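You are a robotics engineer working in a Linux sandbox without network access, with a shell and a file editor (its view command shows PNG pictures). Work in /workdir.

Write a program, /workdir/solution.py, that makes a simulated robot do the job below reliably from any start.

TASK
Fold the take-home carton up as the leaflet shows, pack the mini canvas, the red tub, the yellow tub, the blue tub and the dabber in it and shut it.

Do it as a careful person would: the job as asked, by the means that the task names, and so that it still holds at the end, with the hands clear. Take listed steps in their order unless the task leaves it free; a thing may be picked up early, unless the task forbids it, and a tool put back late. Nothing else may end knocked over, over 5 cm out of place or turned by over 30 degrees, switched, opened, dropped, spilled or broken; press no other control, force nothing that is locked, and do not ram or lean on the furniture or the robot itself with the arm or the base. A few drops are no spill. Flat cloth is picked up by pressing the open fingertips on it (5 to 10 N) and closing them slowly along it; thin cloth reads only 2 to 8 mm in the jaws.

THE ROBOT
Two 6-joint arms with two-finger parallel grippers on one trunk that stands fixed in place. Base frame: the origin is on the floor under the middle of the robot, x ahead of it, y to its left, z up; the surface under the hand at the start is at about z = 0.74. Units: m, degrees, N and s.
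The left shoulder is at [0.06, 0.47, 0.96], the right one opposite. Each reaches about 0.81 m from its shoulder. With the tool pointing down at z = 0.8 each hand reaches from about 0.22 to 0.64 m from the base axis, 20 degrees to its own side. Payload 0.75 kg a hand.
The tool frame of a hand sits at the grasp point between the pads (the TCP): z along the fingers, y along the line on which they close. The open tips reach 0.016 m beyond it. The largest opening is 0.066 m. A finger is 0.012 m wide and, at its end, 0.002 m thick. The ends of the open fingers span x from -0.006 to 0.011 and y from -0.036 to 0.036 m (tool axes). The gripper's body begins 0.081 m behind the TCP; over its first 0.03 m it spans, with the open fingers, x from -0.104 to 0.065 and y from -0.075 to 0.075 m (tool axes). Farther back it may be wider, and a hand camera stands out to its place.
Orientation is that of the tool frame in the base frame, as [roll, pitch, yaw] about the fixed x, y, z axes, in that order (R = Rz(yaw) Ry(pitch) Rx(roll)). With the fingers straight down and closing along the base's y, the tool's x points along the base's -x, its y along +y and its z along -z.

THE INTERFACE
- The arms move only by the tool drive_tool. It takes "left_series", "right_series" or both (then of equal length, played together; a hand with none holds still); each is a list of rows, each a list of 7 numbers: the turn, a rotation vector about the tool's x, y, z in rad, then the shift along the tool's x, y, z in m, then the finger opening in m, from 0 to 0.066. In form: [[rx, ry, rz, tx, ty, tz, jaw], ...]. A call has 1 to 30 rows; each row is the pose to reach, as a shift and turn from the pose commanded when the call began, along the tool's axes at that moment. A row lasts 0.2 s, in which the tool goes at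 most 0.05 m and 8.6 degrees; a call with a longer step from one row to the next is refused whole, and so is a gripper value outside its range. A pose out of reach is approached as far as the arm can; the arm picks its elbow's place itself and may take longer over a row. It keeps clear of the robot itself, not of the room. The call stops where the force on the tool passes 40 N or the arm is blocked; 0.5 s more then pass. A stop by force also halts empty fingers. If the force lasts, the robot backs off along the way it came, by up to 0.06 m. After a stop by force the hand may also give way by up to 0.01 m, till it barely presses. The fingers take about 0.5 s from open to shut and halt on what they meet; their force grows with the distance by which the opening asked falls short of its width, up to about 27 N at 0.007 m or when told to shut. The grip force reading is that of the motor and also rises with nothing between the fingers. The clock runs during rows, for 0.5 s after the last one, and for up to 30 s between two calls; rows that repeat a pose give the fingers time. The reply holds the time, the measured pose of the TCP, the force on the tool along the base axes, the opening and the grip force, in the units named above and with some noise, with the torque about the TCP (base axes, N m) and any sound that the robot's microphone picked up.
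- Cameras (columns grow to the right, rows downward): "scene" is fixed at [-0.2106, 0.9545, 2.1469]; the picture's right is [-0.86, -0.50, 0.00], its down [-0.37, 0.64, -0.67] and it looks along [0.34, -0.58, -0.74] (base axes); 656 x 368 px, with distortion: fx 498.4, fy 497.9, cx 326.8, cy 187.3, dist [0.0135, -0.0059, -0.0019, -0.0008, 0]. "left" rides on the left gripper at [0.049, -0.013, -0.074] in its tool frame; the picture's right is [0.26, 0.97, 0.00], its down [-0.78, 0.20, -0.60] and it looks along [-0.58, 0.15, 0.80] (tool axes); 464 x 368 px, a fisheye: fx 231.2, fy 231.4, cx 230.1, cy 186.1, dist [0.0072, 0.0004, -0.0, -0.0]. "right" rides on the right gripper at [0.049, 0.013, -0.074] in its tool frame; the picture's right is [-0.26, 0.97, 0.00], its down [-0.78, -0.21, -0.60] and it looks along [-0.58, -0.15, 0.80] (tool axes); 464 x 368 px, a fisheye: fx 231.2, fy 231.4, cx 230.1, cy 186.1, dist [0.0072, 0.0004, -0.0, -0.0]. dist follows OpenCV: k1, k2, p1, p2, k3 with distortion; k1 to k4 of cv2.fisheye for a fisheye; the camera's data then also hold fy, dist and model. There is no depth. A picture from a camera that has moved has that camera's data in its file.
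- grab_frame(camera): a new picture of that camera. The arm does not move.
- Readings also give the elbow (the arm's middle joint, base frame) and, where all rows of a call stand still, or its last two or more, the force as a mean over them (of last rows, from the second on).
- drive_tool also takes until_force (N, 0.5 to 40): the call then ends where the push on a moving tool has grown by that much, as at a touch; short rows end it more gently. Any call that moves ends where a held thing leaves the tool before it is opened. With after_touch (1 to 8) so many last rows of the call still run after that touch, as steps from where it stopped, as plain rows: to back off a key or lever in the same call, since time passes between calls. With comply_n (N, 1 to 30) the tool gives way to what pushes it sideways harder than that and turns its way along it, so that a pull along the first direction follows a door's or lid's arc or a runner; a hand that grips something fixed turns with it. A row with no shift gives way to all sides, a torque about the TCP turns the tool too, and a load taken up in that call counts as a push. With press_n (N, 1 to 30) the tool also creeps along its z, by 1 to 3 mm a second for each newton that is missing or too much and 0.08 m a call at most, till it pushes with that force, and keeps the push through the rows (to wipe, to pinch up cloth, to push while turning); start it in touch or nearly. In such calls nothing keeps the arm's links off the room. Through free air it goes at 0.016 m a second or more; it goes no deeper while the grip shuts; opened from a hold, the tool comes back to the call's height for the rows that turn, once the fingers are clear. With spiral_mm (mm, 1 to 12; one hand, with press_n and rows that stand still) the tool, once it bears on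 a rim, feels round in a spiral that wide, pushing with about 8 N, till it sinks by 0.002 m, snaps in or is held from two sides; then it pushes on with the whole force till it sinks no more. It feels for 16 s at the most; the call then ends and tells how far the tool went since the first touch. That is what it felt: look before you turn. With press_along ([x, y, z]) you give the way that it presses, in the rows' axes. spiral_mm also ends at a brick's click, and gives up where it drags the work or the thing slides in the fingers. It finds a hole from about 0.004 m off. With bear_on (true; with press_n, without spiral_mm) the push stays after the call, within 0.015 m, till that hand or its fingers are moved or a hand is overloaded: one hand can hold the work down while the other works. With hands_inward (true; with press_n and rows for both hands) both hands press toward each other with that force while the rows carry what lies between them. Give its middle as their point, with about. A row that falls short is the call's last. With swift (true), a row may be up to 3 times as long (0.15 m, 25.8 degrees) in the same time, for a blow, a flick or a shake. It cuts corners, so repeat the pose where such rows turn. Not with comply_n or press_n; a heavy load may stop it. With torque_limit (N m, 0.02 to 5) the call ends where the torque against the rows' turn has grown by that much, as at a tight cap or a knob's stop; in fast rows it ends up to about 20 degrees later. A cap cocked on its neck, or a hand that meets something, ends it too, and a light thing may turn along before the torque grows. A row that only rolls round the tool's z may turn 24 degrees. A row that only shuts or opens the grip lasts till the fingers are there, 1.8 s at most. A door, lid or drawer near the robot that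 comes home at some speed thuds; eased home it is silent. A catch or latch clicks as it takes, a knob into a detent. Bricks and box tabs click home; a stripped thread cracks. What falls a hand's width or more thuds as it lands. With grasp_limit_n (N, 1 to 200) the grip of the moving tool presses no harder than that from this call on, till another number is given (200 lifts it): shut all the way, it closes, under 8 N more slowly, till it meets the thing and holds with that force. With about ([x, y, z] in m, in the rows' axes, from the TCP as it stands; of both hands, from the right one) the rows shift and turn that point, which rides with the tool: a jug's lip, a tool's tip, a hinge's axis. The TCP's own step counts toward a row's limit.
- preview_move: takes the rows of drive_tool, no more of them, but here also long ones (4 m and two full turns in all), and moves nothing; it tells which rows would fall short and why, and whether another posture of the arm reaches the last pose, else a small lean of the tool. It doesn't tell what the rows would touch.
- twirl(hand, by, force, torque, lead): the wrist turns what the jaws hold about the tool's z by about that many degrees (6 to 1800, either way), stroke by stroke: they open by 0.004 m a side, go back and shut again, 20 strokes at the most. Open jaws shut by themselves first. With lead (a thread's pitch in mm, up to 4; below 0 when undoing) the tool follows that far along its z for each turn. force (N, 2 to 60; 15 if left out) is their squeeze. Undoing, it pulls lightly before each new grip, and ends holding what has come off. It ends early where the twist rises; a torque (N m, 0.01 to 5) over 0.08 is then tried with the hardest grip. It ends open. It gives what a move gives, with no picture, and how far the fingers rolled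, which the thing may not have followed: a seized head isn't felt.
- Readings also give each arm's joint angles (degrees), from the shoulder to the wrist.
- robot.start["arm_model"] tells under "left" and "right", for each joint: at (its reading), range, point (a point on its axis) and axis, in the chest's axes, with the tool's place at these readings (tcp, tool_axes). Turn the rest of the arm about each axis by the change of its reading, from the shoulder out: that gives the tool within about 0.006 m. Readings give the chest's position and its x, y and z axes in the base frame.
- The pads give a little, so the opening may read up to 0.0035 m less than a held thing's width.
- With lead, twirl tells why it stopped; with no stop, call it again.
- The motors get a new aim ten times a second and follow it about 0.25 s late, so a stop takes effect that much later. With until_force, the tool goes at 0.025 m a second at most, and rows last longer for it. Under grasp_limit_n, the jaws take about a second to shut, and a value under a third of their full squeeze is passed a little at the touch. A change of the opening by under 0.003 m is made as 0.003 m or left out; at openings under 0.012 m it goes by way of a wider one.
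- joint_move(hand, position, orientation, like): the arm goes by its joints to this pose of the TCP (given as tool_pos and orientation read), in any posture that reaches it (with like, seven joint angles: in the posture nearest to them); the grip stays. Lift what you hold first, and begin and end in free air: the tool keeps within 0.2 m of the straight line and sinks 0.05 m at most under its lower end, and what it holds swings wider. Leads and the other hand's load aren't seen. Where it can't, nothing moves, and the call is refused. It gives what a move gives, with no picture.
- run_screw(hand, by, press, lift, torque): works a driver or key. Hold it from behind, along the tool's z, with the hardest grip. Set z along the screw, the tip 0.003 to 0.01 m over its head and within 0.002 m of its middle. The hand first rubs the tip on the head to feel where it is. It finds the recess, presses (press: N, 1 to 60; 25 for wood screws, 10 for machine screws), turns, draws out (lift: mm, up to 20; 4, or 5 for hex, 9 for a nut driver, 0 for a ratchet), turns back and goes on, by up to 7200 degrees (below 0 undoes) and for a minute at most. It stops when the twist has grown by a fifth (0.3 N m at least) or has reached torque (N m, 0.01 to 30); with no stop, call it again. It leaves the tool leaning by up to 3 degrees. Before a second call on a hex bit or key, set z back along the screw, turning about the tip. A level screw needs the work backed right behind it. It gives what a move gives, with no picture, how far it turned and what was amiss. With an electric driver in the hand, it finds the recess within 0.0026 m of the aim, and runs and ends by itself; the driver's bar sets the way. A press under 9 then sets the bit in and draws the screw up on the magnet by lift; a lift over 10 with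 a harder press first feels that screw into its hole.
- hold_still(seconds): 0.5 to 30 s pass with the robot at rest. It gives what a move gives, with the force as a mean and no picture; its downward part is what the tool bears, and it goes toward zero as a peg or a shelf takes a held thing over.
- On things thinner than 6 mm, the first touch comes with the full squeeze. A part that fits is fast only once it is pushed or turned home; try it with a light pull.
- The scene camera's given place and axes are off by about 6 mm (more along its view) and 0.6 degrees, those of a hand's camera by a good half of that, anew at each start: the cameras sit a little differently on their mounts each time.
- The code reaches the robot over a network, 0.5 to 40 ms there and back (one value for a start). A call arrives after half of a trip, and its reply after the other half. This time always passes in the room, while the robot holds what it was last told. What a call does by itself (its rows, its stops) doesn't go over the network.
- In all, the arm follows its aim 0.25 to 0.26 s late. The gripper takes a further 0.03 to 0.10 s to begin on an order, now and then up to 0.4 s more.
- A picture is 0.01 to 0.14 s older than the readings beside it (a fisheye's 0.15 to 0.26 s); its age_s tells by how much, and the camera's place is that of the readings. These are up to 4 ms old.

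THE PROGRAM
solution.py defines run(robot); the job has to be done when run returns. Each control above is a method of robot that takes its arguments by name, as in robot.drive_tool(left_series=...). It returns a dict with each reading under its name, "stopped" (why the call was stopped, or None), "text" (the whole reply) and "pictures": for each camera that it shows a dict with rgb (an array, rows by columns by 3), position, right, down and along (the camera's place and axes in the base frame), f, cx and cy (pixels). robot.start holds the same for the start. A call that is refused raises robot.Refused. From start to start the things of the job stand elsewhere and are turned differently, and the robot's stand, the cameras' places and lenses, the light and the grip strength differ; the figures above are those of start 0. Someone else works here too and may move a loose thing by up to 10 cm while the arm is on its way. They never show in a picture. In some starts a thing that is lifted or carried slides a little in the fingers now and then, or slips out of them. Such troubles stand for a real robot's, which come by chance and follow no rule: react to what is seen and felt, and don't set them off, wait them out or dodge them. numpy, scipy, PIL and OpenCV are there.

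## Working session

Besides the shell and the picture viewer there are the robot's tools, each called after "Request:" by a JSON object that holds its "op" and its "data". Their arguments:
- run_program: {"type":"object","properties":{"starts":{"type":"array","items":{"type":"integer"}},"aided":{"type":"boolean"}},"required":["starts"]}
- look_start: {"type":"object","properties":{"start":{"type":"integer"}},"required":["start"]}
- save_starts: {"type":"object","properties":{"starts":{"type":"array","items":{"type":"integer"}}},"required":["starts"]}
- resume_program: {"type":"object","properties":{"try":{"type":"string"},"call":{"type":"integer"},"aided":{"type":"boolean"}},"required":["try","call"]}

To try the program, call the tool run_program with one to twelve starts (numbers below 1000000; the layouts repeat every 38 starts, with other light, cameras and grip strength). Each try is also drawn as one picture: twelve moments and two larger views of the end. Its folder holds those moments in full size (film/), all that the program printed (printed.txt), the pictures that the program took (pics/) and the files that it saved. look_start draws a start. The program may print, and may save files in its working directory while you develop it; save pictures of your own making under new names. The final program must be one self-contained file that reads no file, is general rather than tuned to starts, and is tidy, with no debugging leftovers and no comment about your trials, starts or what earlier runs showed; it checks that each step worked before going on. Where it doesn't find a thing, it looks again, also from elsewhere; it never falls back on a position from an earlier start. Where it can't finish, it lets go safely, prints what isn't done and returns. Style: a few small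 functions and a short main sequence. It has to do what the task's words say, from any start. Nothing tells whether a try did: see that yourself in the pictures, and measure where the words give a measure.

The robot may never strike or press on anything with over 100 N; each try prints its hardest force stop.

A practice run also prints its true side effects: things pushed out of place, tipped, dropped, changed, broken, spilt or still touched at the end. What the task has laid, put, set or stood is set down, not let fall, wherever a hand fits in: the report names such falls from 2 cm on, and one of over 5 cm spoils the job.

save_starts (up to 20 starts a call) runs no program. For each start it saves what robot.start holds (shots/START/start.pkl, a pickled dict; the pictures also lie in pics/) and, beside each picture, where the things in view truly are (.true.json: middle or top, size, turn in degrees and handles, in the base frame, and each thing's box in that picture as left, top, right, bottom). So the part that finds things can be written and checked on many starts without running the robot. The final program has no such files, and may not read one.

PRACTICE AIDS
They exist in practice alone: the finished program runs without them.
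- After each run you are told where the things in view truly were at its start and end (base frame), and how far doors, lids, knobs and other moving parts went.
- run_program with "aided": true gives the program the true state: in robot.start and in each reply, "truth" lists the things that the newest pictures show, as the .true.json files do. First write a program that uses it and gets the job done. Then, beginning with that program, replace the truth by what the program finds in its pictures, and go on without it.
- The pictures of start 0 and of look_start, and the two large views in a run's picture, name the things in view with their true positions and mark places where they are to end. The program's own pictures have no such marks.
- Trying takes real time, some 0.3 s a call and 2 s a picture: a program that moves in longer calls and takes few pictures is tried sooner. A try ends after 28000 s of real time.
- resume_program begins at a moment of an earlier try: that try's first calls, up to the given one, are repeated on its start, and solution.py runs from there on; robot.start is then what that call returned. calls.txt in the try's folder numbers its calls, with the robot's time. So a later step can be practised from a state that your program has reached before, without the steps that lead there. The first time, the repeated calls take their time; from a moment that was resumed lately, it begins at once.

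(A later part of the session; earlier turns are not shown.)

```bash
cd /workdir; ls; wc -l src/*.py dev/*.py; cat b.sh r.sh f.sh
```

```text
__pycache__
b.sh
dev
f.sh
pics
r.sh
runs
scratch
shots
sim
solution.py
src
start0
    64 src/01_geo.py
    64 src/02_kin.py
    92 src/03_model.py
    92 src/04_view.py
   128 src/05_track.py
    92 src/06_find.py
   236 src/07_rig.py
   146 src/08_plan.py
   403 src/09_fold.py
   139 src/10_pack.py
   207 src/11_job.py
   169 dev/act1.py
   396 dev/act10.py
   411 dev/act11.py
   219 dev/act2.py
   213 dev/act3.py
   240 dev/act4.py
   335 dev/act5.py
   331 dev/act6.py
   359 dev/act7.py
   378 dev/act8.py
   389 dev/act9.py
    32 dev/cam0.py
    66 dev/core0.py
    24 dev/e1.py
    21 dev/e2.py
    15 dev/e3.py
    23 dev/e4.py
    18 dev/e5.py
    26 dev/e6.py
    21 dev/e7.py
    26 dev/e8.py
    24 dev/e9.py
    72 dev/eye1.py
     9 dev/f1.py
     2 dev/f2.py
     5 dev/f3.py
     6 dev/f4.py
     6 dev/f5.py
     4 dev/f6.py
    35 dev/f7.py
     4 dev/f8.py
    29 dev/g1.py
    54 dev/g2.py
    22 dev/g3.py
    52 dev/g4.py
    25 dev/g5.py
    40 dev/g6.py
    20 dev/geo1.py
    36 dev/h1.py
    36 dev/h2.py
     2 dev/i0.py
    12 dev/i1.py
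     4 dev/i2.py
     5 dev/i3.py
    66 dev/j1.py
     8 dev/k1.py
    14 dev/k2.py
    25 dev/kin0.py
   127 dev/lab0.py
    92 dev/lab1.py
   114 dev/lab2.py
    21 dev/m1.py
    50 dev/model0.py
    43 dev/p1.py
    36 dev/p2.py
    36 dev/p3.py
    58 dev/p4.py
   145 dev/rig1.py
   147 dev/rig2.py
     5 dev/t_shut.py
   141 dev/track0.py
   142 dev/track1.py
    14 dev/view0.py
  7163 total
#!/bin/bash
# b.sh "OPT dict" [extra dev files]: development build
cd /workdir; O=${1:-"{}"}; shift; { cat src/[01]*.py; echo; echo "OPT = $O"; cat dev/lab2.py; for f in "$@"; do cat dev/$f; done; } > solution.py; python3 -m py_compile solution.py
#!/bin/bash
# r.sh try call "OPT" files...
T=$1; N=$2; shift 2; /workdir/b.sh "$@"
python3 - <<PY
import pickle,glob
S=pickle.load(open(sorted(glob.glob('/workdir/runs/$T*'))[0]+'/states.pkl','rb'))
open('/workdir/solution.py','a').write('\nRESUME=($N,%r)\n'%S[$N])
PY
#!/bin/bash
# brief log
grep -h -E "^(ACT|MOVE|UPSET|WRONG|MENDED|GAVEUP|ERROR|FINI|Trace|  File|[A-Za-z]*Error)|^  ->|^ here|!! [0-9]|^ (pick|sighted|board)" "$@" | sed -e ':a;N;$!ba;s/\n  ->/ ->/g' | cut -c1-${W:-175}
```

```bash
cd /workdir; cat src/01_geo.py src/02_kin.py src/03_model.py
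```

```text
"""Folds the take-home carton, packs the art things in it and shuts it.

The hand cameras keep track of the carton's place, its crease angles and the arms' own errors. Each fold is made by one
hand while the other holds the carton down, and is looked at afterwards and repeated if need be. Folded card springs
back, so every flap is taken well past the angle at which it is to stay.

Poses are 4 x 4 matrices in metres; angles are in degrees; places on the carton are in millimetres.
"""
import collections
import itertools
import time

import cv2
import numpy as np
from scipy.spatial import ConvexHull
from scipy.spatial.transform import Rotation

HANDS = ('left', 'right')
X, Y, Z = np.eye(3)
OUTWARD = {'left': Y, 'right': -Y}
STILL = np.zeros(3)
TABLE_Z = 0.74


class Upset(Exception):
    """A move did not go as planned."""


class GaveUp(Exception):
    """The job can't be finished."""


# ---------------------------------------------------------------- Geometry

def sind(angle): return np.sin(np.radians(angle))
def cosd(angle): return np.cos(np.radians(angle))
def way(angle): return np.exp(1j * np.radians(angle))
def norm(v): return np.linalg.norm(v, axis=-1)
def unit(v): return np.asarray(v, float) / (np.linalg.norm(v) + 1e-12)
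def rot(axis, angle): return cv2.Rodrigues(unit(axis) * np.radians(angle))[0]
def inv(T): return pose(T[:3, :3].T, -T[:3, :3].T @ T[:3, 3])
def apply(T, points): return np.asarray(points) @ T[:3, :3].T + T[:3, 3]
def yaw_of(T): return np.degrees(np.arctan2(T[1, 0], T[0, 0]))
def on_table(x, y, yaw): return pose(rot(Z, yaw), [x, y, TABLE_Z])
def shifted(T, shift): return pose(T[:3, :3], T[:3, 3] + shift)
def raised(T, mm): return shifted(T, Z * mm / 1000)
def turn_between(A, B): return Rotation.from_matrix(B[:3, :3] @ A[:3, :3].T).as_rotvec()
def turned(T, turn, shift): return pose(cv2.Rodrigues(turn)[0] @ T[:3, :3], T[:3, 3] + shift)
def between(A, B, t): return turned(A, turn_between(A, B) * t, (B - A)[:3, 3] * t)
def steps(start, end, size): return np.linspace(start, end, int(abs(end - start) / size) + 2)
def other(hand): return HANDS[hand == 'left']


def pose(R, place):
    T = np.eye(4)
    T[:3, :3], T[:3, 3] = R, place
    return T


def downward(closing):
    """The tool's axes with the fingers straight down, closing along a level direction."""
    return np.column_stack([np.cross(Z, closing), closing, -Z])


# ---------------------------------------------------------------- The arms' build

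SHOULDER = {'left': np.array([0.06, 0.47, 0.96]), 'right': np.array([0.06, -0.47, 0.96])}
UPPER, KINK, FORE, HAND = np.hypot(0.3, 0.06), np.degrees(np.arctan(0.2)), 0.3, 0.1997
TOOL = np.array([[0, 0, 1], [0, 1, 0], [-1, 0, 0.]])
SENSE = {'left': np.array([-1, 1, 1, -1, 1, -1]), 'right': np.ones(6)}
JOINT_RANGE = np.array([[-174, -103, 22, -174, -104, -174], [174, 69, 177, 174, 125, 174]])
OPEN = 0.066
TIP = np.array([0.0037, 0, 0.016])
FINGER = np.array([(-1.2, 0, 16), (8.6, 0, 16), (8.6, 2.2, 16), (21, 18, -28), (28, 27, -50), (19, 28, -52), (16, 26, -76),
                   (19, 8, -89), (-27, 0, -60)]) / 1000
BULK = np.array([(0, y, -92, 23) for y in (-56, -28, 0, 28, 56)]
                + [(-76, 0, -120, 33), (-35, 0, -120, 33), (42, -10, -88, 24), (42, 10, -88, 24), (0, 0, -160, 36), (0, 0, -200, 40)]) / 1000


def chain(hand, q):
    """The tool's pose at these joint angles, and each joint's point and axis."""
    waist, shoulder = rot(Z, q[0]), SHOULDER[hand]
    elbow = shoulder + waist @ rot(Y, q[1] + KINK) @ Z * UPPER
    fore = waist @ rot(Y, q[1] + q[2] - 90)
    wrist, rolled = elbow + fore[:, 0] * FORE, fore @ rot(X, q[3])
    last = rolled @ rot(Y, q[4]) @ rot(X, q[5])
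    return (pose(last @ TOOL, wrist + last[:, 0] * HAND), np.array([shoulder, shoulder, elbow, wrist, wrist, wrist]),
            np.array([Z, waist[:, 1], waist[:, 1], fore[:, 0], rolled[:, 1], last[:, 0]]))


def to_wrist(hand, T):
    return T[:3, 3] - HAND * T[:3, 2] - SHOULDER[hand]


def solve(hand, T):
    """The joint angles that bring the tool to a pose, or as near as the stretched arm gets."""
    d = to_wrist(hand, T)
    waist = np.degrees(np.arctan2(d[1], d[0]))
    bend = np.degrees(np.arccos(np.clip((d @ d - UPPER ** 2 - FORE ** 2) / (2 * UPPER * FORE), -1, 0.987)))
    lean = np.degrees(np.arctan2(np.hypot(d[0], d[1]), d[2])) - np.angle(UPPER + FORE * way(bend), deg=True)
    M = (rot(Z, waist) @ rot(Y, lean + bend - 90)).T @ T[:3, :3] @ TOOL.T
    wrist = np.degrees([np.arctan2(M[1, 0], -M[2, 0]), np.arccos(np.clip(M[0, 0], -1, 1)), np.arctan2(M[0, 1], M[0, 2])])
    return np.array([waist, lean - KINK, bend + KINK, *wrist])


def jacobian(hand, q):
    """The tool's turn and shift for each joint's turn, and for a plain shift."""
    T, points, axes = chain(hand, q)
    return np.block([[axes.T, np.zeros((3, 3))], [np.cross(axes, T[:3, 3] - points).T, np.eye(3)]])


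def fingertips(T, gap):
    return apply(T, [TIP - Y * gap / 2, TIP + Y * gap / 2])


def balls(hand, T):
    """Centres and radii of spheres that cover a gripper's body and its forearm."""
    elbow, wrist = chain(hand, solve(hand, T))[1][2:4]
    return np.vstack([apply(T, BULK[:, :3]), np.linspace(elbow, wrist, 6)[:-1]]), np.r_[BULK[:, 3], [0.04] * 5]


def comfort(hand, poses):
    """How many degrees the arm has left to its nearest limit on its way through these poses."""
    q = np.unwrap([solve(hand, T) for T in poses], period=360, axis=0).T
    beyond = np.clip(norm([to_wrist(hand, T) for T in poses]) - 0.604, 0, None)
    return np.min([70 - q[1], (q[2] - 25) / 2 - 300 * beyond, (176 - q[2]) / 2, q[4] - 12, 126 - q[4], *(175 - abs(q[[3, 5]])) / 2])


# ---------------------------------------------------------------- The carton's build
# Its frame lies under the middle of the base, with y toward the lid. L and R are its left and right as seen from the front
# wall; fear and bear are the front and back ears.

CARD = 0.0028
SPAN = dict(side=48.5, front=48.2, top=6.8, inner=44.6, back=48., lid=183.2, wing=40.6, flap=38.7)
SLOTS = [np.array([(k * 33, -92.1), (k * 69.5, -92.1), (k * 69.5, -87.3), (k * 33, -87.3)][::-k]) / 1000 for k in (-1, 1)]


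def cut_blank():
    """For each panel its parent, a point on its crease, the crease's axis and its outline on the flat blank."""
    middle = dict(base=(None, 0, 1, [(91.5, -96.5), (91.5, 96.5)]),
                  front=('base', -96.5, -1, [(93.6, -144.7), (93.6, -96.5)]),
                  top=('front', -144.7, -1, [(89.7, -151.5), (90, -144.7)]),
                  inner=('top', -151.5, -1, [(32.5, -196.1), (35, -199), (66, -199), (68.5, -196.1), (86.6, -196.1), (89.7, -151.5)]),
                  back=('base', 96.5, 1, [(92, 96.5), (92, 144.5)]),
                  lid=('back', 144.5, 1, [(86.7, 144.5), (86.7, 327.7)]),
                  flap=('lid', 327.7, 1, [(81.5, 327.7), (69.5, 366.4)]))
    right = dict(side=('base', (91.5, 0), (0, -1), [(91.5, -93.3), (140, -93.3), (140, 93.3), (91.5, 93.3)]),
                 fear=('side', (0, -93.3), (-1, 0), [(95.3, -152), (128, -152), (138.1, -133), (138.1, -93.3), (95.3, -93.3)]),
                 bear=('side', (0, 93.3), (1, 0), [(95.3, 93.3), (138.1, 93.3), (138.1, 128), (128, 147.1), (95.3, 147.1)]),
                 wing=('lid', (86.7, 0), (0, -1), [(86.7, 149.2), (97, 152.4), (107, 160.6), (117, 173.6), (127.3, 193), (127.3, 304.5), (86.7, 320.2)]))
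    panels = {name: (parent, (0, y), (sense, 0), half + [(-u, v) for u, v in half[::-1]]) for name, (parent, y, sense, half) in middle.items()}
    for (end, k), (name, (parent, point, axis, outline)) in itertools.product((('L', -1), ('R', 1)), right.items()):
        panels[name + end] = parent + end * (parent in right), (k * point[0], point[1]), (axis[0], k * axis[1]), [(k * u, v) for u, v in outline][::k]
    return {name: (parent, np.array([*point, 500 * CARD]) / 1000, np.array([*axis, 0.]), np.array(outline) / 1000)
            for name, (parent, point, axis, outline) in panels.items()}


PANELS = cut_blank()
NAMES = list(PANELS)
HINGES = NAMES[1:]


def lineage(name):
    return [] if name == 'base' else lineage(PANELS[name][0]) + [name]


def fold(angles):
    """Each panel's pose in the carton's frame at these crease angles."""
    frames = {'base': np.eye(4)}
    for name in HINGES:
        parent, point, axis, _ = PANELS[name]
        R = rot(axis, angles.get(name, 0.))
        frames[name] = frames[parent] @ pose(R, point - R @ point)
    return frames


def hull(outline):
    """Outward normals and distances of the lines that bound an outline."""
    planes = ConvexHull(outline).equations
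    return planes[:, :2], -planes[:, 2]


def beyond(bounds, points):
    """How far points lie outside a hull, seen from above; below 0 inside it."""
    return (points[..., :2] @ bounds[0].T - bounds[1]).max(-1)


MOVED_BY = np.array([[hinge in lineage(name) for hinge in HINGES] for name in NAMES])
HULLS = [hull(PANELS[name][3]) for name in NAMES]


def border_points():
    """Points along the panels' borders: panel, place, outward normal, and the panel that is creased on there (or -1)."""
    found = []
    for i, name in enumerate(NAMES):
        for outline in [PANELS[name][3]] + SLOTS * (name == 'base'):
            for a, b in zip(outline, np.roll(outline, -1, 0)):
                out, count = unit([(b - a)[1], -(b - a)[0]]), round(norm(b - a) / 0.005)
                for p in a + np.outer(np.arange(count) + 0.5, b - a) / max(count, 1):
                    joined = [j for j, bounds in enumerate(HULLS) if j != i and beyond(bounds, p + 0.0005 * out) < 0]
                    if not joined or joined[0] > i:
                        found += [(i, (*p, z), (*out, 0), joined[0] if joined else -1) for z in (0, CARD)]
    return [np.array(column) for column in zip(*found)]


EDGE_PANEL, EDGE_POINT, EDGE_OUT, EDGE_CREASE = border_points()


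def panel_hits(frames, eye, points):
    """For each panel, where the line of sight to each point meets it (1 is at the point), or inf."""
    hits = np.full((len(NAMES), len(points)), np.inf)
    for i, bounds in enumerate(HULLS):
        start = apply(inv(frames[i]), eye)
        ray = apply(inv(frames[i]), points) - start
        for z in (0.0003, CARD - 0.0003):
            t = (z - start[2]) / np.where(abs(ray[:, 2]) < 1e-9, 1e-9, ray[:, 2])
            hits[i] = np.minimum(hits[i], np.where((beyond(bounds, start + ray * t[:, None]) < -0.0003) & (t > 0), t, np.inf))
    return hits
```

```bash
cd /workdir; cat src/04_view.py src/05_track.py src/06_find.py
```

```text
# ---------------------------------------------------------------- The hand cameras

class Camera:
    """A hand camera: its fisheye lens, and its mount on the tool as fitted to the fingers in its picture."""

    def __init__(self, picture, tool, gap):
        self.f = np.array([picture['f'], picture.get('fy', picture['f'])])
        self.centre = np.array([picture['cx'], picture['cy']])
        self.bend = [*np.asarray(picture.get('dist', []), float)[3::-1], 1]
        axes = Rotation.from_matrix(np.column_stack([picture['right'], picture['down'], picture['along']])).as_matrix()
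        self.mount = self.fit_mount(picture['rgb'].max(2), inv(tool) @ pose(axes, picture['position']), gap)
        self.tint = np.zeros(3)

    def project(self, points, eye):
        p = apply(inv(eye), points)
        off_axis = np.hypot(p[..., 0], p[..., 1]) + 1e-12
        angle = np.arctan2(off_axis, p[..., 2])
        return p[..., :2] * (angle * np.polyval(self.bend, angle * angle) / off_axis)[..., None] * self.f + self.centre

    @staticmethod
    def finger_edges(gap):
        """Points on the fingers' outlines, with the direction of each."""
        lines = [((-1.18, .03, 16), (-.346, .092, -1), np.linspace(2, 50, 20), 1), ((-1.18, .03, 16), (1, 0, 0), np.linspace(1.95, 7.8, 6), -1),
                 ((8.57, 2.2, 16), (.209, .406, -1), np.linspace(2, 35, 20), -1)]
        both = [((np.add(start, np.multiply(along, d)) / 1000 + Y * gap / 2) * [1, k, 1], np.multiply(along, [1, k, 1]) * k * sense)
                for k in (-1, 1) for start, along, spread, sense in lines for d in spread]
        return map(np.array, zip(*both))

    def fit_mount(self, grey, given, gap):
        points, along = self.finger_edges(gap)
        x, prior = np.zeros(6), np.diag(np.repeat([0.005, 0.0035], 3) ** -2)
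        def seen(x, shift=0.): return self.project(points + shift, turned(given, x[:3], x[3:]))
        for reach in (25, 15, 8, 4, 3, 2):
            uv = seen(x)
            normal = (seen(x, along * 1e-4) - uv)[:, ::-1] * [-1, 1]
            normal /= norm(normal)[:, None]
            d = np.arange(-reach - 1, reach + 1.01, 0.5)
            lines = (uv[:, None] + normal[:, None] * d[:, None]).astype(np.float32)
            smooth = cv2.GaussianBlur(np.minimum(grey, 255 if reach < 5 else 110).astype(np.float32), (0, 0), 0.7)
            profile, d = cv2.remap(smooth, lines[..., 0], lines[..., 1], cv2.INTER_LINEAR), d[1:-1]
            rise = np.clip(profile[:, 2:] - profile[:, :-2], 0, None)
            from_dark = rise * (profile[:, 1:-1] < 170)
            peak = (from_dark * np.exp(-0.5 * (d / reach) ** 2)).argmax(1)
            mass = (rise * (abs(np.arange(len(d)) - peak[:, None]) <= 3)) ** 2
            found = uv + normal * (mass @ d / (mass.sum(1) + 1e-9))[:, None]
            for _ in range(6):
                miss, *nudged = [((seen(x + 1e-5 * e) - found) * normal).sum(1) for e in np.eye(7, 6, -1)]
                J = (nudged - miss).T / 1e-5
                weight = (from_dark.max(1) > 5) / (max(0.5, reach / 4) ** 2 + miss ** 2)
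                x = x - np.linalg.solve(J.T @ (J * weight[:, None]) + prior, J.T @ (weight * miss) + prior @ x)
        return turned(given, x[:3], x[3:])


class View:
    """A hand camera's picture with the arm's readings; blind marks the fingers and whatever is too dark to judge."""

    def __init__(self, rgb, camera, arm):
        self.rgb, self.camera, self.hand, self.read, self.q = rgb, camera, arm.hand, arm.read, arm.q
        self.eye = arm.read @ camera.mount
        self.fingers = np.zeros(rgb.shape[:2], np.uint8)
        cv2.circle(self.fingers, tuple(map(int, camera.centre)), 550, 1, 640)
        for k in (-1, 1):
            finger = camera.project((FINGER + Y * arm.gap / 2) * [1, k, 1], camera.mount)
            cv2.fillConvexPoly(self.fingers, cv2.convexHull(finger.astype(np.int32)), 1)
        light = np.percentile(rgb[self.fingers == 0][:, 0], 85)
        dark = cv2.morphologyEx((rgb.max(2) < 0.33 * light).astype(np.uint8), cv2.MORPH_OPEN, np.ones((6, 6)))
        self.blind = cv2.dilate(dark | self.fingers, np.ones((7, 7))).astype(np.float32)
        self.log = np.log(rgb.astype(np.float32) + 8)
        self.shade, self.warmth = np.log(rgb[..., 0] + np.float32(0.25 * light)), self.log[..., 0] - self.log[..., 1]

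    def edge_profiles(self, uv, normal, kind, outline, reach):
        """Shifts along each edge's normal, how strongly the picture shows the edge at each, and which edges are hidden."""
        fine = 2 if reach < 8 else 1
        d, two = np.arange(-reach - 2, reach + 2.1, 1 / fine), 2 * fine

        def sample(image, aside, border=0):
            lines = (uv[:, None] + normal[:, None] * d[:, None] + aside * normal[:, None, ::-1] * [1, -1]).astype(np.float32)
            return cv2.remap(image, lines[..., 0], lines[..., 1], cv2.INTER_LINEAR, borderValue=border)

        def across(image, blur):
            image = cv2.GaussianBlur(image, (0, 0), blur + reach / 25)
            profile = sum(sample(image, aside) for aside in (-2, 0, 2)) / 3
            return profile, profile[:, fine:-3 * fine] - profile[:, 3 * fine:-fine]

        shade, drop = across(self.shade, 0.6)
        groove = np.minimum(shade[:, :-2 * two], shade[:, 2 * two:]) - shade[:, two:-two]
        strength = np.choose(kind[:, None], [drop, -drop, 1.5 * abs(drop), 3 * groove])
        strength = np.maximum(strength, outline[:, None] * np.maximum(0.4 * abs(drop), 2 * (across(self.warmth, 1.2)[1] - 0.012)))
        hidden = sample(self.blind, 0, 1)[:, two:-two] > 0
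        return d[two:-two], np.where(hidden, 0, strength), hidden[:, hidden.shape[1] // 2]


# ---------------------------------------------------------------- Keeping track of the carton

class Belief:
    """A Kalman filter over the carton's pose, its crease angles and the errors of both arms."""
    ANGLES, ARM = slice(6, 20), {'left': slice(20, 29), 'right': slice(29, 38)}

    def __init__(self):
        self.start, self.x = on_table(0, 0, 0), np.zeros(38)
        self.P = np.diag(np.square([0.003] * 20 + [*np.radians([0.5, 0.6, 0.8, 2, 2, 2]), 0.002, 0.002, 0.002] * 2))
        self.score, self.edges, self.found = 0., np.zeros(len(NAMES)), np.zeros(len(NAMES))

    @property
    def share(self): return self.found.sum() / (self.edges.sum() + 5)
    def carton(self): return turned(self.start, self.x[:3], self.x[3:6])
    def angles(self): return dict(zip(HINGES, np.degrees(self.x[self.ANGLES])))
    def frames(self): return self.carton() @ np.array([*fold(self.angles()).values()])
    def loosen(self, part, sd): self.P[part, part] += np.diag(np.square(sd))

    def points(self):
        frames = self.frames()[EDGE_PANEL]
        return np.einsum('nij,nj->ni', frames[:, :3, :3], EDGE_POINT) + frames[:, :3, 3]

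    def anew(self, parts=(), values=(), sds=()):
        """A copy with some parts of the state set afresh."""
        new = Belief()
        new.start, new.x, new.P = self.start, self.x.copy(), self.P.copy()
        for i, value, sd in zip(parts, values, sds):
            new.P[i, :] = new.P[:, i] = 0
            new.x[i], new.P[i, i] = value, sd ** 2
        return new

    def guessing(self, angles, sd=7):
        return self.anew([6 + HINGES.index(name) for name in angles], np.radians([*angles.values()]), [np.radians(sd)] * len(angles))

    def placed(self, T, shift=0.012, turn=3):
        """A copy in which the carton lies flat on the table within about this much of a pose."""
        new = self.anew(range(6), [0] * 6, [0.003, 0.003, np.radians(turn), shift, shift, 0.0003])
        new.start = on_table(*T[:2, 3], yaw_of(T))
        return new

    def true_tool(self, hand, T, q, sense=1):
        """Where a tool that is read at T really is; with sense -1, the reverse."""
        error = sense * jacobian(hand, q) @ self.x[self.ARM[hand]]
        return turned(T, error[:3], error[3:])

    def eye(self, view):
        return self.true_tool(view.hand, view.read, view.q) @ view.camera.mount

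    def sight(self, view):
        """The edges in view: pixel, normal, kind (face, far side of a cut, fold, flat crease), whether they lie against the
        table, the derivative of their shift by the state, their panel and their weight."""
        frames, eye, project = self.frames(), self.eye(view), view.camera.project
        R, top, crease = frames[EDGE_PANEL, :3, :3], EDGE_POINT[:, 2] > 0, EDGE_CREASE >= 0
        bend = np.where(crease, self.x[5 + EDGE_CREASE], 0)
        out, up = np.einsum('nij,nj->ni', R, EDGE_OUT), R[:, :, 2] * np.where(top, 1, -1)[:, None]
        p = self.points() - out * (top * np.tan(np.clip(bend, 0, 2.1) / 2) * CARD / 2)[:, None]
        uv, far = project(p, eye), norm(eye[:3, 3] - p)
        face, cut = (((eye[:3, 3] - p) * normal).sum(1) / far > 0.05 for normal in (up, out))
        k = np.flatnonzero((face | cut & ~crease) & (uv > 3).all(1) & (uv < np.subtract(view.rgb.shape[1::-1], 4)).all(1) & (p[:, 2] > TABLE_Z - 0.02))
        k = k[view.fingers[uv[k, 1].astype(int), uv[k, 0].astype(int)] == 0]
        hits = panel_hits(frames, eye[:3, 3], p[k])
        for own in (EDGE_PANEL, np.where(crease, EDGE_CREASE, EDGE_PANEL)):
            hits[own[k], np.arange(len(k))] = np.inf
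        clear = hits.min(0) > 1 - 0.0005 / far[k]
        k, backed = k[clear], np.isfinite(hits.min(0)[clear])
        p, uv, face, cut, crease, bend, out, up = (a[k] for a in (p, uv, face, cut, crease, bend, out, up))
        by_shift = np.stack([(project(p + 1e-4 * e, eye) - uv) / 1e-4 for e in np.eye(3)], -1)
        along = np.einsum('nij,nj->ni', by_shift, np.cross(up, out))
        normal = along[:, ::-1] * [1, -1] / norm(along)[:, None]
        normal *= np.sign(np.einsum('ni,nij,nj->n', normal, by_shift, np.where(face[:, None], out, up)))[:, None]
        g = np.einsum('ni,nij->nj', normal, by_shift)
        J = np.zeros((len(k), 38))
        J[:, :6] = np.c_[np.cross(p - frames[0, :3, 3], g), g]
        for j, name in enumerate(HINGES):
            J[:, 6 + j] = MOVED_BY[EDGE_PANEL[k], j] * (np.cross(p - apply(frames[j + 1], PANELS[name][1]), g) @ frames[j + 1, :3, :3] @ PANELS[name][2])
        J[:, self.ARM[view.hand]] = -np.c_[np.cross(p - view.read[:3, 3], g), g] @ jacobian(view.hand, view.q)
        kind = np.where(crease, np.where(abs(bend) < 0.45, 3, 2), np.where(face, np.where(cut | ~backed, 0, 2), 1))
        too_thin = (kind == 1) & (abs((g * up).sum(1)) * CARD < 2.5)
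        weight = np.clip(norm(along) / 800, 0, 1) * ~too_thin * np.array([1, 0.5, 0.5, 0.25])[kind]
        return [a[weight > 0] for a in (uv, normal, kind, ~backed & (kind != 3) & (~cut | crease), J, EDGE_PANEL[k], weight)]

    def fitted(self, view):
        """A copy that is fitted to a picture, with each panel's edges in view, those that were found, and a score to compare guesses by."""
        new, info = self.anew(), np.linalg.inv(self.P)
        for doubt in (1, 0.6, 0.35, 0.2, 0.12, 0.07, 0.04, 0, 0):
            uv, normal, kind, outline, J, panel, weight = new.sight(view)
            if len(uv) < 15:
                return self.anew()
            sd = np.clip(doubt * np.sqrt(((J @ self.P) * J).sum(1)), 0, 20) + 0.8
            d, strength, hidden = view.edge_profiles(uv, normal, kind, outline, int(min(40, 2.5 * np.percentile(sd, 90))))
            before, after = np.roll(strength, 1, 1), np.roll(strength, -1, 1)
            likely = ((strength >= before) & (strength > after) & (abs(d) < d[-1])) * np.clip((strength - 0.012) / 0.08, 0, 1) * (1 + strength)
            at = d + (d[1] - d[0]) * np.clip((after - before) / (2 * (2 * strength - before - after) + 1e-6), -0.5, 0.5)
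            weight, change = weight * ~hidden, np.zeros(38)
            for _ in range(4):
                pull = likely * np.exp(-0.5 * ((at - (J @ change)[:, None]) / sd[:, None]) ** 2)
                total = pull.sum(1)
                trust = weight / (total + 0.15) / (2 * sd) ** 2
                A = J.T @ (J * (trust * total)[:, None]) + info
                change = np.linalg.solve(A, J.T @ (trust * (pull * at).sum(1)) - info @ (new.x - self.x))
            new.x += change
        P, moved = np.linalg.inv(A), new.x - self.x
        new.edges, new.found = (np.bincount(panel, part, len(NAMES)) for part in (weight, weight * (total > 0.15)))
        new.P, new.score = (P + P.T) / 2, (1.7 * new.found - 0.7 * new.edges).sum() - 0.5 * moved @ info @ moved
        new.debug = uv, normal, kind, hidden, total, (pull * at).sum(1) / (total + 1e-9) #dev
        return new

    def seeing(self, views):
        """A copy that is fitted to those of the pictures that bear it out."""
        new, fits = self.anew(), []
        for view in views:
            fits.append(new.fitted(view))
            new = fits[-1] if fits[-1].share > 0.45 else new
        new.score, new.edges, new.found = (sum(parts) for parts in zip(*((fit.score, fit.edges, fit.found) for fit in fits)))
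        new.fits = " ".join(f"{fit.share:.2f}x{fit.edges.sum():.0f}" for fit in fits) #dev
        return new

    def mended(self, views, fixed):
        """This fitted belief, or a clearly better one with other angles for the panels that fit worst."""
        best, lack = self, (self.edges - 1.3 * self.found) * [name in HINGES and name not in fixed for name in NAMES]
        for i in [i for i in lack.argsort()[:-3:-1] if lack[i] > 3]:
            angles = best.angles()[NAMES[i]] + np.array([0, -14, 14, -30, 30, -48])
            same, *others = (best.guessing({NAMES[i]: angle}, 6).seeing(views) for angle in angles[(angles > -25) & (angles < 115) | (angles == angles[0])])
            rivals = [rival for rival in others if rival.found[i] > max(same.found[i] + 4, 0.75 * rival.edges[i]) and rival.score > same.score + 6]
            best = max(rivals, key=lambda belief: belief.score, default=same if same.found[i] > best.found[i] + 4 else best)
        return best


# ---------------------------------------------------------------- Finding things by their colours

# By how much redder (a), yellower (b) and brighter (v) than the table they are, in logarithms.
COLOURS = dict(table=lambda a, b, v: (abs(a) < .035) & (abs(b) < .08) & (v < .3),
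               card=lambda a, b, v: ((a > .04) | (v > .3)) & (a < .18) & (abs(b) < .16),
               board=lambda a, b, v: (a > .2) & (a < .55) & (b > .08) & (b < .65),
               wood=lambda a, b, v: (a > .2) & (a < .55) & (b > .15) & (b < .65) & (v > -.36),
               dark=lambda a, b, v: (a < .2) & (abs(b) < .25) & (v < -.45),
               red=lambda a, b, v: a > .62,
               yellow=lambda a, b, v: (a > 0) & (a < .5) & (b > .7),
               blue=lambda a, b, v: (a < .12) & (b < -.33),
               sky=lambda a, b, v: (a < .06) & (b < -.09) & (b > -.42) & (v > -.2),
               grass=lambda a, b, v: (a < .17) & (b > .35))


def prism(outline, low, high): return np.array([(x, y, z) for x, y in outline for z in (low, high)]) / 1000
def block(x0, x1, y0, y1, low, high): return prism(itertools.product((x0, x1), (y0, y1)), low, high)
def carton_shape(angles): return [('card', apply(F, prism(PANELS[name][3] * 1000, 0, CARD * 1000))) for name, F in fold(angles).items()]


TUB = prism([(18 * cosd(a), 18 * sind(a)) for a in range(0, 360, 30)], 0, 20)
BOARD = block(-120, 120, -45, 45, 0, 6)
BOARD_HULL = hull(BOARD[::2, :2])
SHAPES = {'mini canvas': [('sky', block(-35, 35, 4, 25, 16, 16)), ('grass', block(-35, 35, -25, 2, 16, 16))],
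          'red tub': [('red', TUB)], 'yellow tub': [('yellow', TUB)], 'blue tub': [('blue', TUB)],
          'dabber': [('wood', block(-45, 24, -7.5, 7.5, 8.5, 8.5)), ('dark', block(26, 45, -8, 8, 8.5, 8.5))]}


def table_tint(views):
    """The table's colour in one camera: the greener of the plain greys ahead."""
    ahead, found = np.array([*itertools.product(np.arange(0.36, 0.75, 0.006), np.arange(-0.6, 0.6, 0.006), [TABLE_Z])]), []
    for view in views:
        uv = view.camera.project(ahead, view.eye)
        u, v = uv[norm(uv - view.camera.centre) < 175].astype(int).T
        colour = cv2.blur(view.log, (3, 3))[v, u]
        colour = colour[(colour.min(1) > 4.2) & (np.ptp(colour, axis=1) < 0.4)]
        green = colour[:, 1] - colour[:, 0]
        found.append(colour[green.argsort()[int(0.6 * len(green)):]])
    colour = np.vstack(found)
    return np.median(colour - colour.mean(1, keepdims=True), 0)


def evidence(view, colour):
    """For each pixel 1 where it has this colour, -1 where it has another and 0 where that can't be told."""
    c = cv2.GaussianBlur(view.log, (0, 0), 0.8) - view.camera.tint
    a, b, v = c[..., 0] - c[..., 1], c[..., 1] - c[..., 2], c.mean(2)
    table = COLOURS['table'](a, b, 0) & (view.blind == 0) & (view.rgb.max(2) < 240)
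    v = v - np.median(v[table] if table.sum() > 2000 else v[view.blind == 0] - 0.3)
    unknown = (view.fingers > 0) | COLOURS['dark'](a, b, v + 0.25) & (colour != 'dark')
    return np.where(unknown, 0, 2. * COLOURS[colour](a, b, v) - 1).astype(np.float32)


def plan_view(view, colour, centre, cells, size):
    """The evidence for a colour as it falls on the level plane through centre; rows run along x."""
    k = np.arange(-cells, cells + 1) * size
    uv = view.camera.project(centre + np.stack(np.broadcast_arrays(k[:, None], k, 0.), -1), view.eye).astype(np.float32)
    return cv2.remap(evidence(view, colour), uv[..., 0], uv[..., 1], cv2.INTER_LINEAR)


def find(views, shape, near, reach, yaws, size):
    """Where on the level of near a shape's coloured parts match these views best: a score of up to 1, and the pose."""
    points, colours = np.vstack([part for _, part in shape]), {colour for colour, _ in shape}
    centre, cells = near + Z * np.median(points[:, 2]), int(reach / size)
    half = int((norm(points[:, :2]).max() + 0.6 * np.ptp(points[:, 2])) / size) + 8
    plans, best = [{colour: plan_view(view, colour, centre, cells + half, size) for colour in colours} for view in views], (-np.inf, None)
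    for yaw in yaws:
        sums = dict.fromkeys(colours, 0)
        for view, plan in zip(views, plans):
            eye, masks = view.eye[:3, 3], {colour: np.zeros((2 * half + 1,) * 2, np.float32) for colour in colours}
            for colour, part in shape:
                rays = part @ rot(Z, yaw).T + near - eye
                cast = (eye - centre + rays * (centre[2] - eye[2]) / np.minimum(rays[:, 2:], -0.02)) / size + half
                cv2.fillConvexPoly(masks[colour], cv2.convexHull((cast[:, 1::-1] * 16).astype(np.int32)), 1, shift=4)
            whole = np.max([*masks.values()], 0)
            around = cv2.dilate(whole, np.ones((11, 11))) - whole
            for colour, mask in masks.items():
                sums[colour] += np.array([cv2.matchTemplate(seen, area / (area.sum() + 1e-3), cv2.TM_CCORR)
                                          for area in (mask, around) for seen in (np.maximum(plan[colour], 0), abs(plan[colour]))])
        each = [hit / (seen + 0.15) - (spilt + 0.05) / (seen_around + 0.1) for hit, seen, spilt, seen_around in sums.values()]
        score = (np.mean(each, 0) + np.min(each, 0)) / 2
        if score.max() > best[0]:
            i, j = np.unravel_index(score.argmax(), score.shape)
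            best = score.max(), pose(rot(Z, yaw), near + size * np.array([i - cells, j - cells, 0]))
    return best


def table_edge(views):
    """How far ahead the table begins."""
    rows = sum(plan_view(view, 'table', np.array([0.3, 0, TABLE_Z]), 125, 0.004) for view in views).sum(1)
    return 0.3 + (np.convolve(rows, [1] * 6 + [-1] * 6, 'same')[90:150].argmax() - 35.5) * 0.004
```

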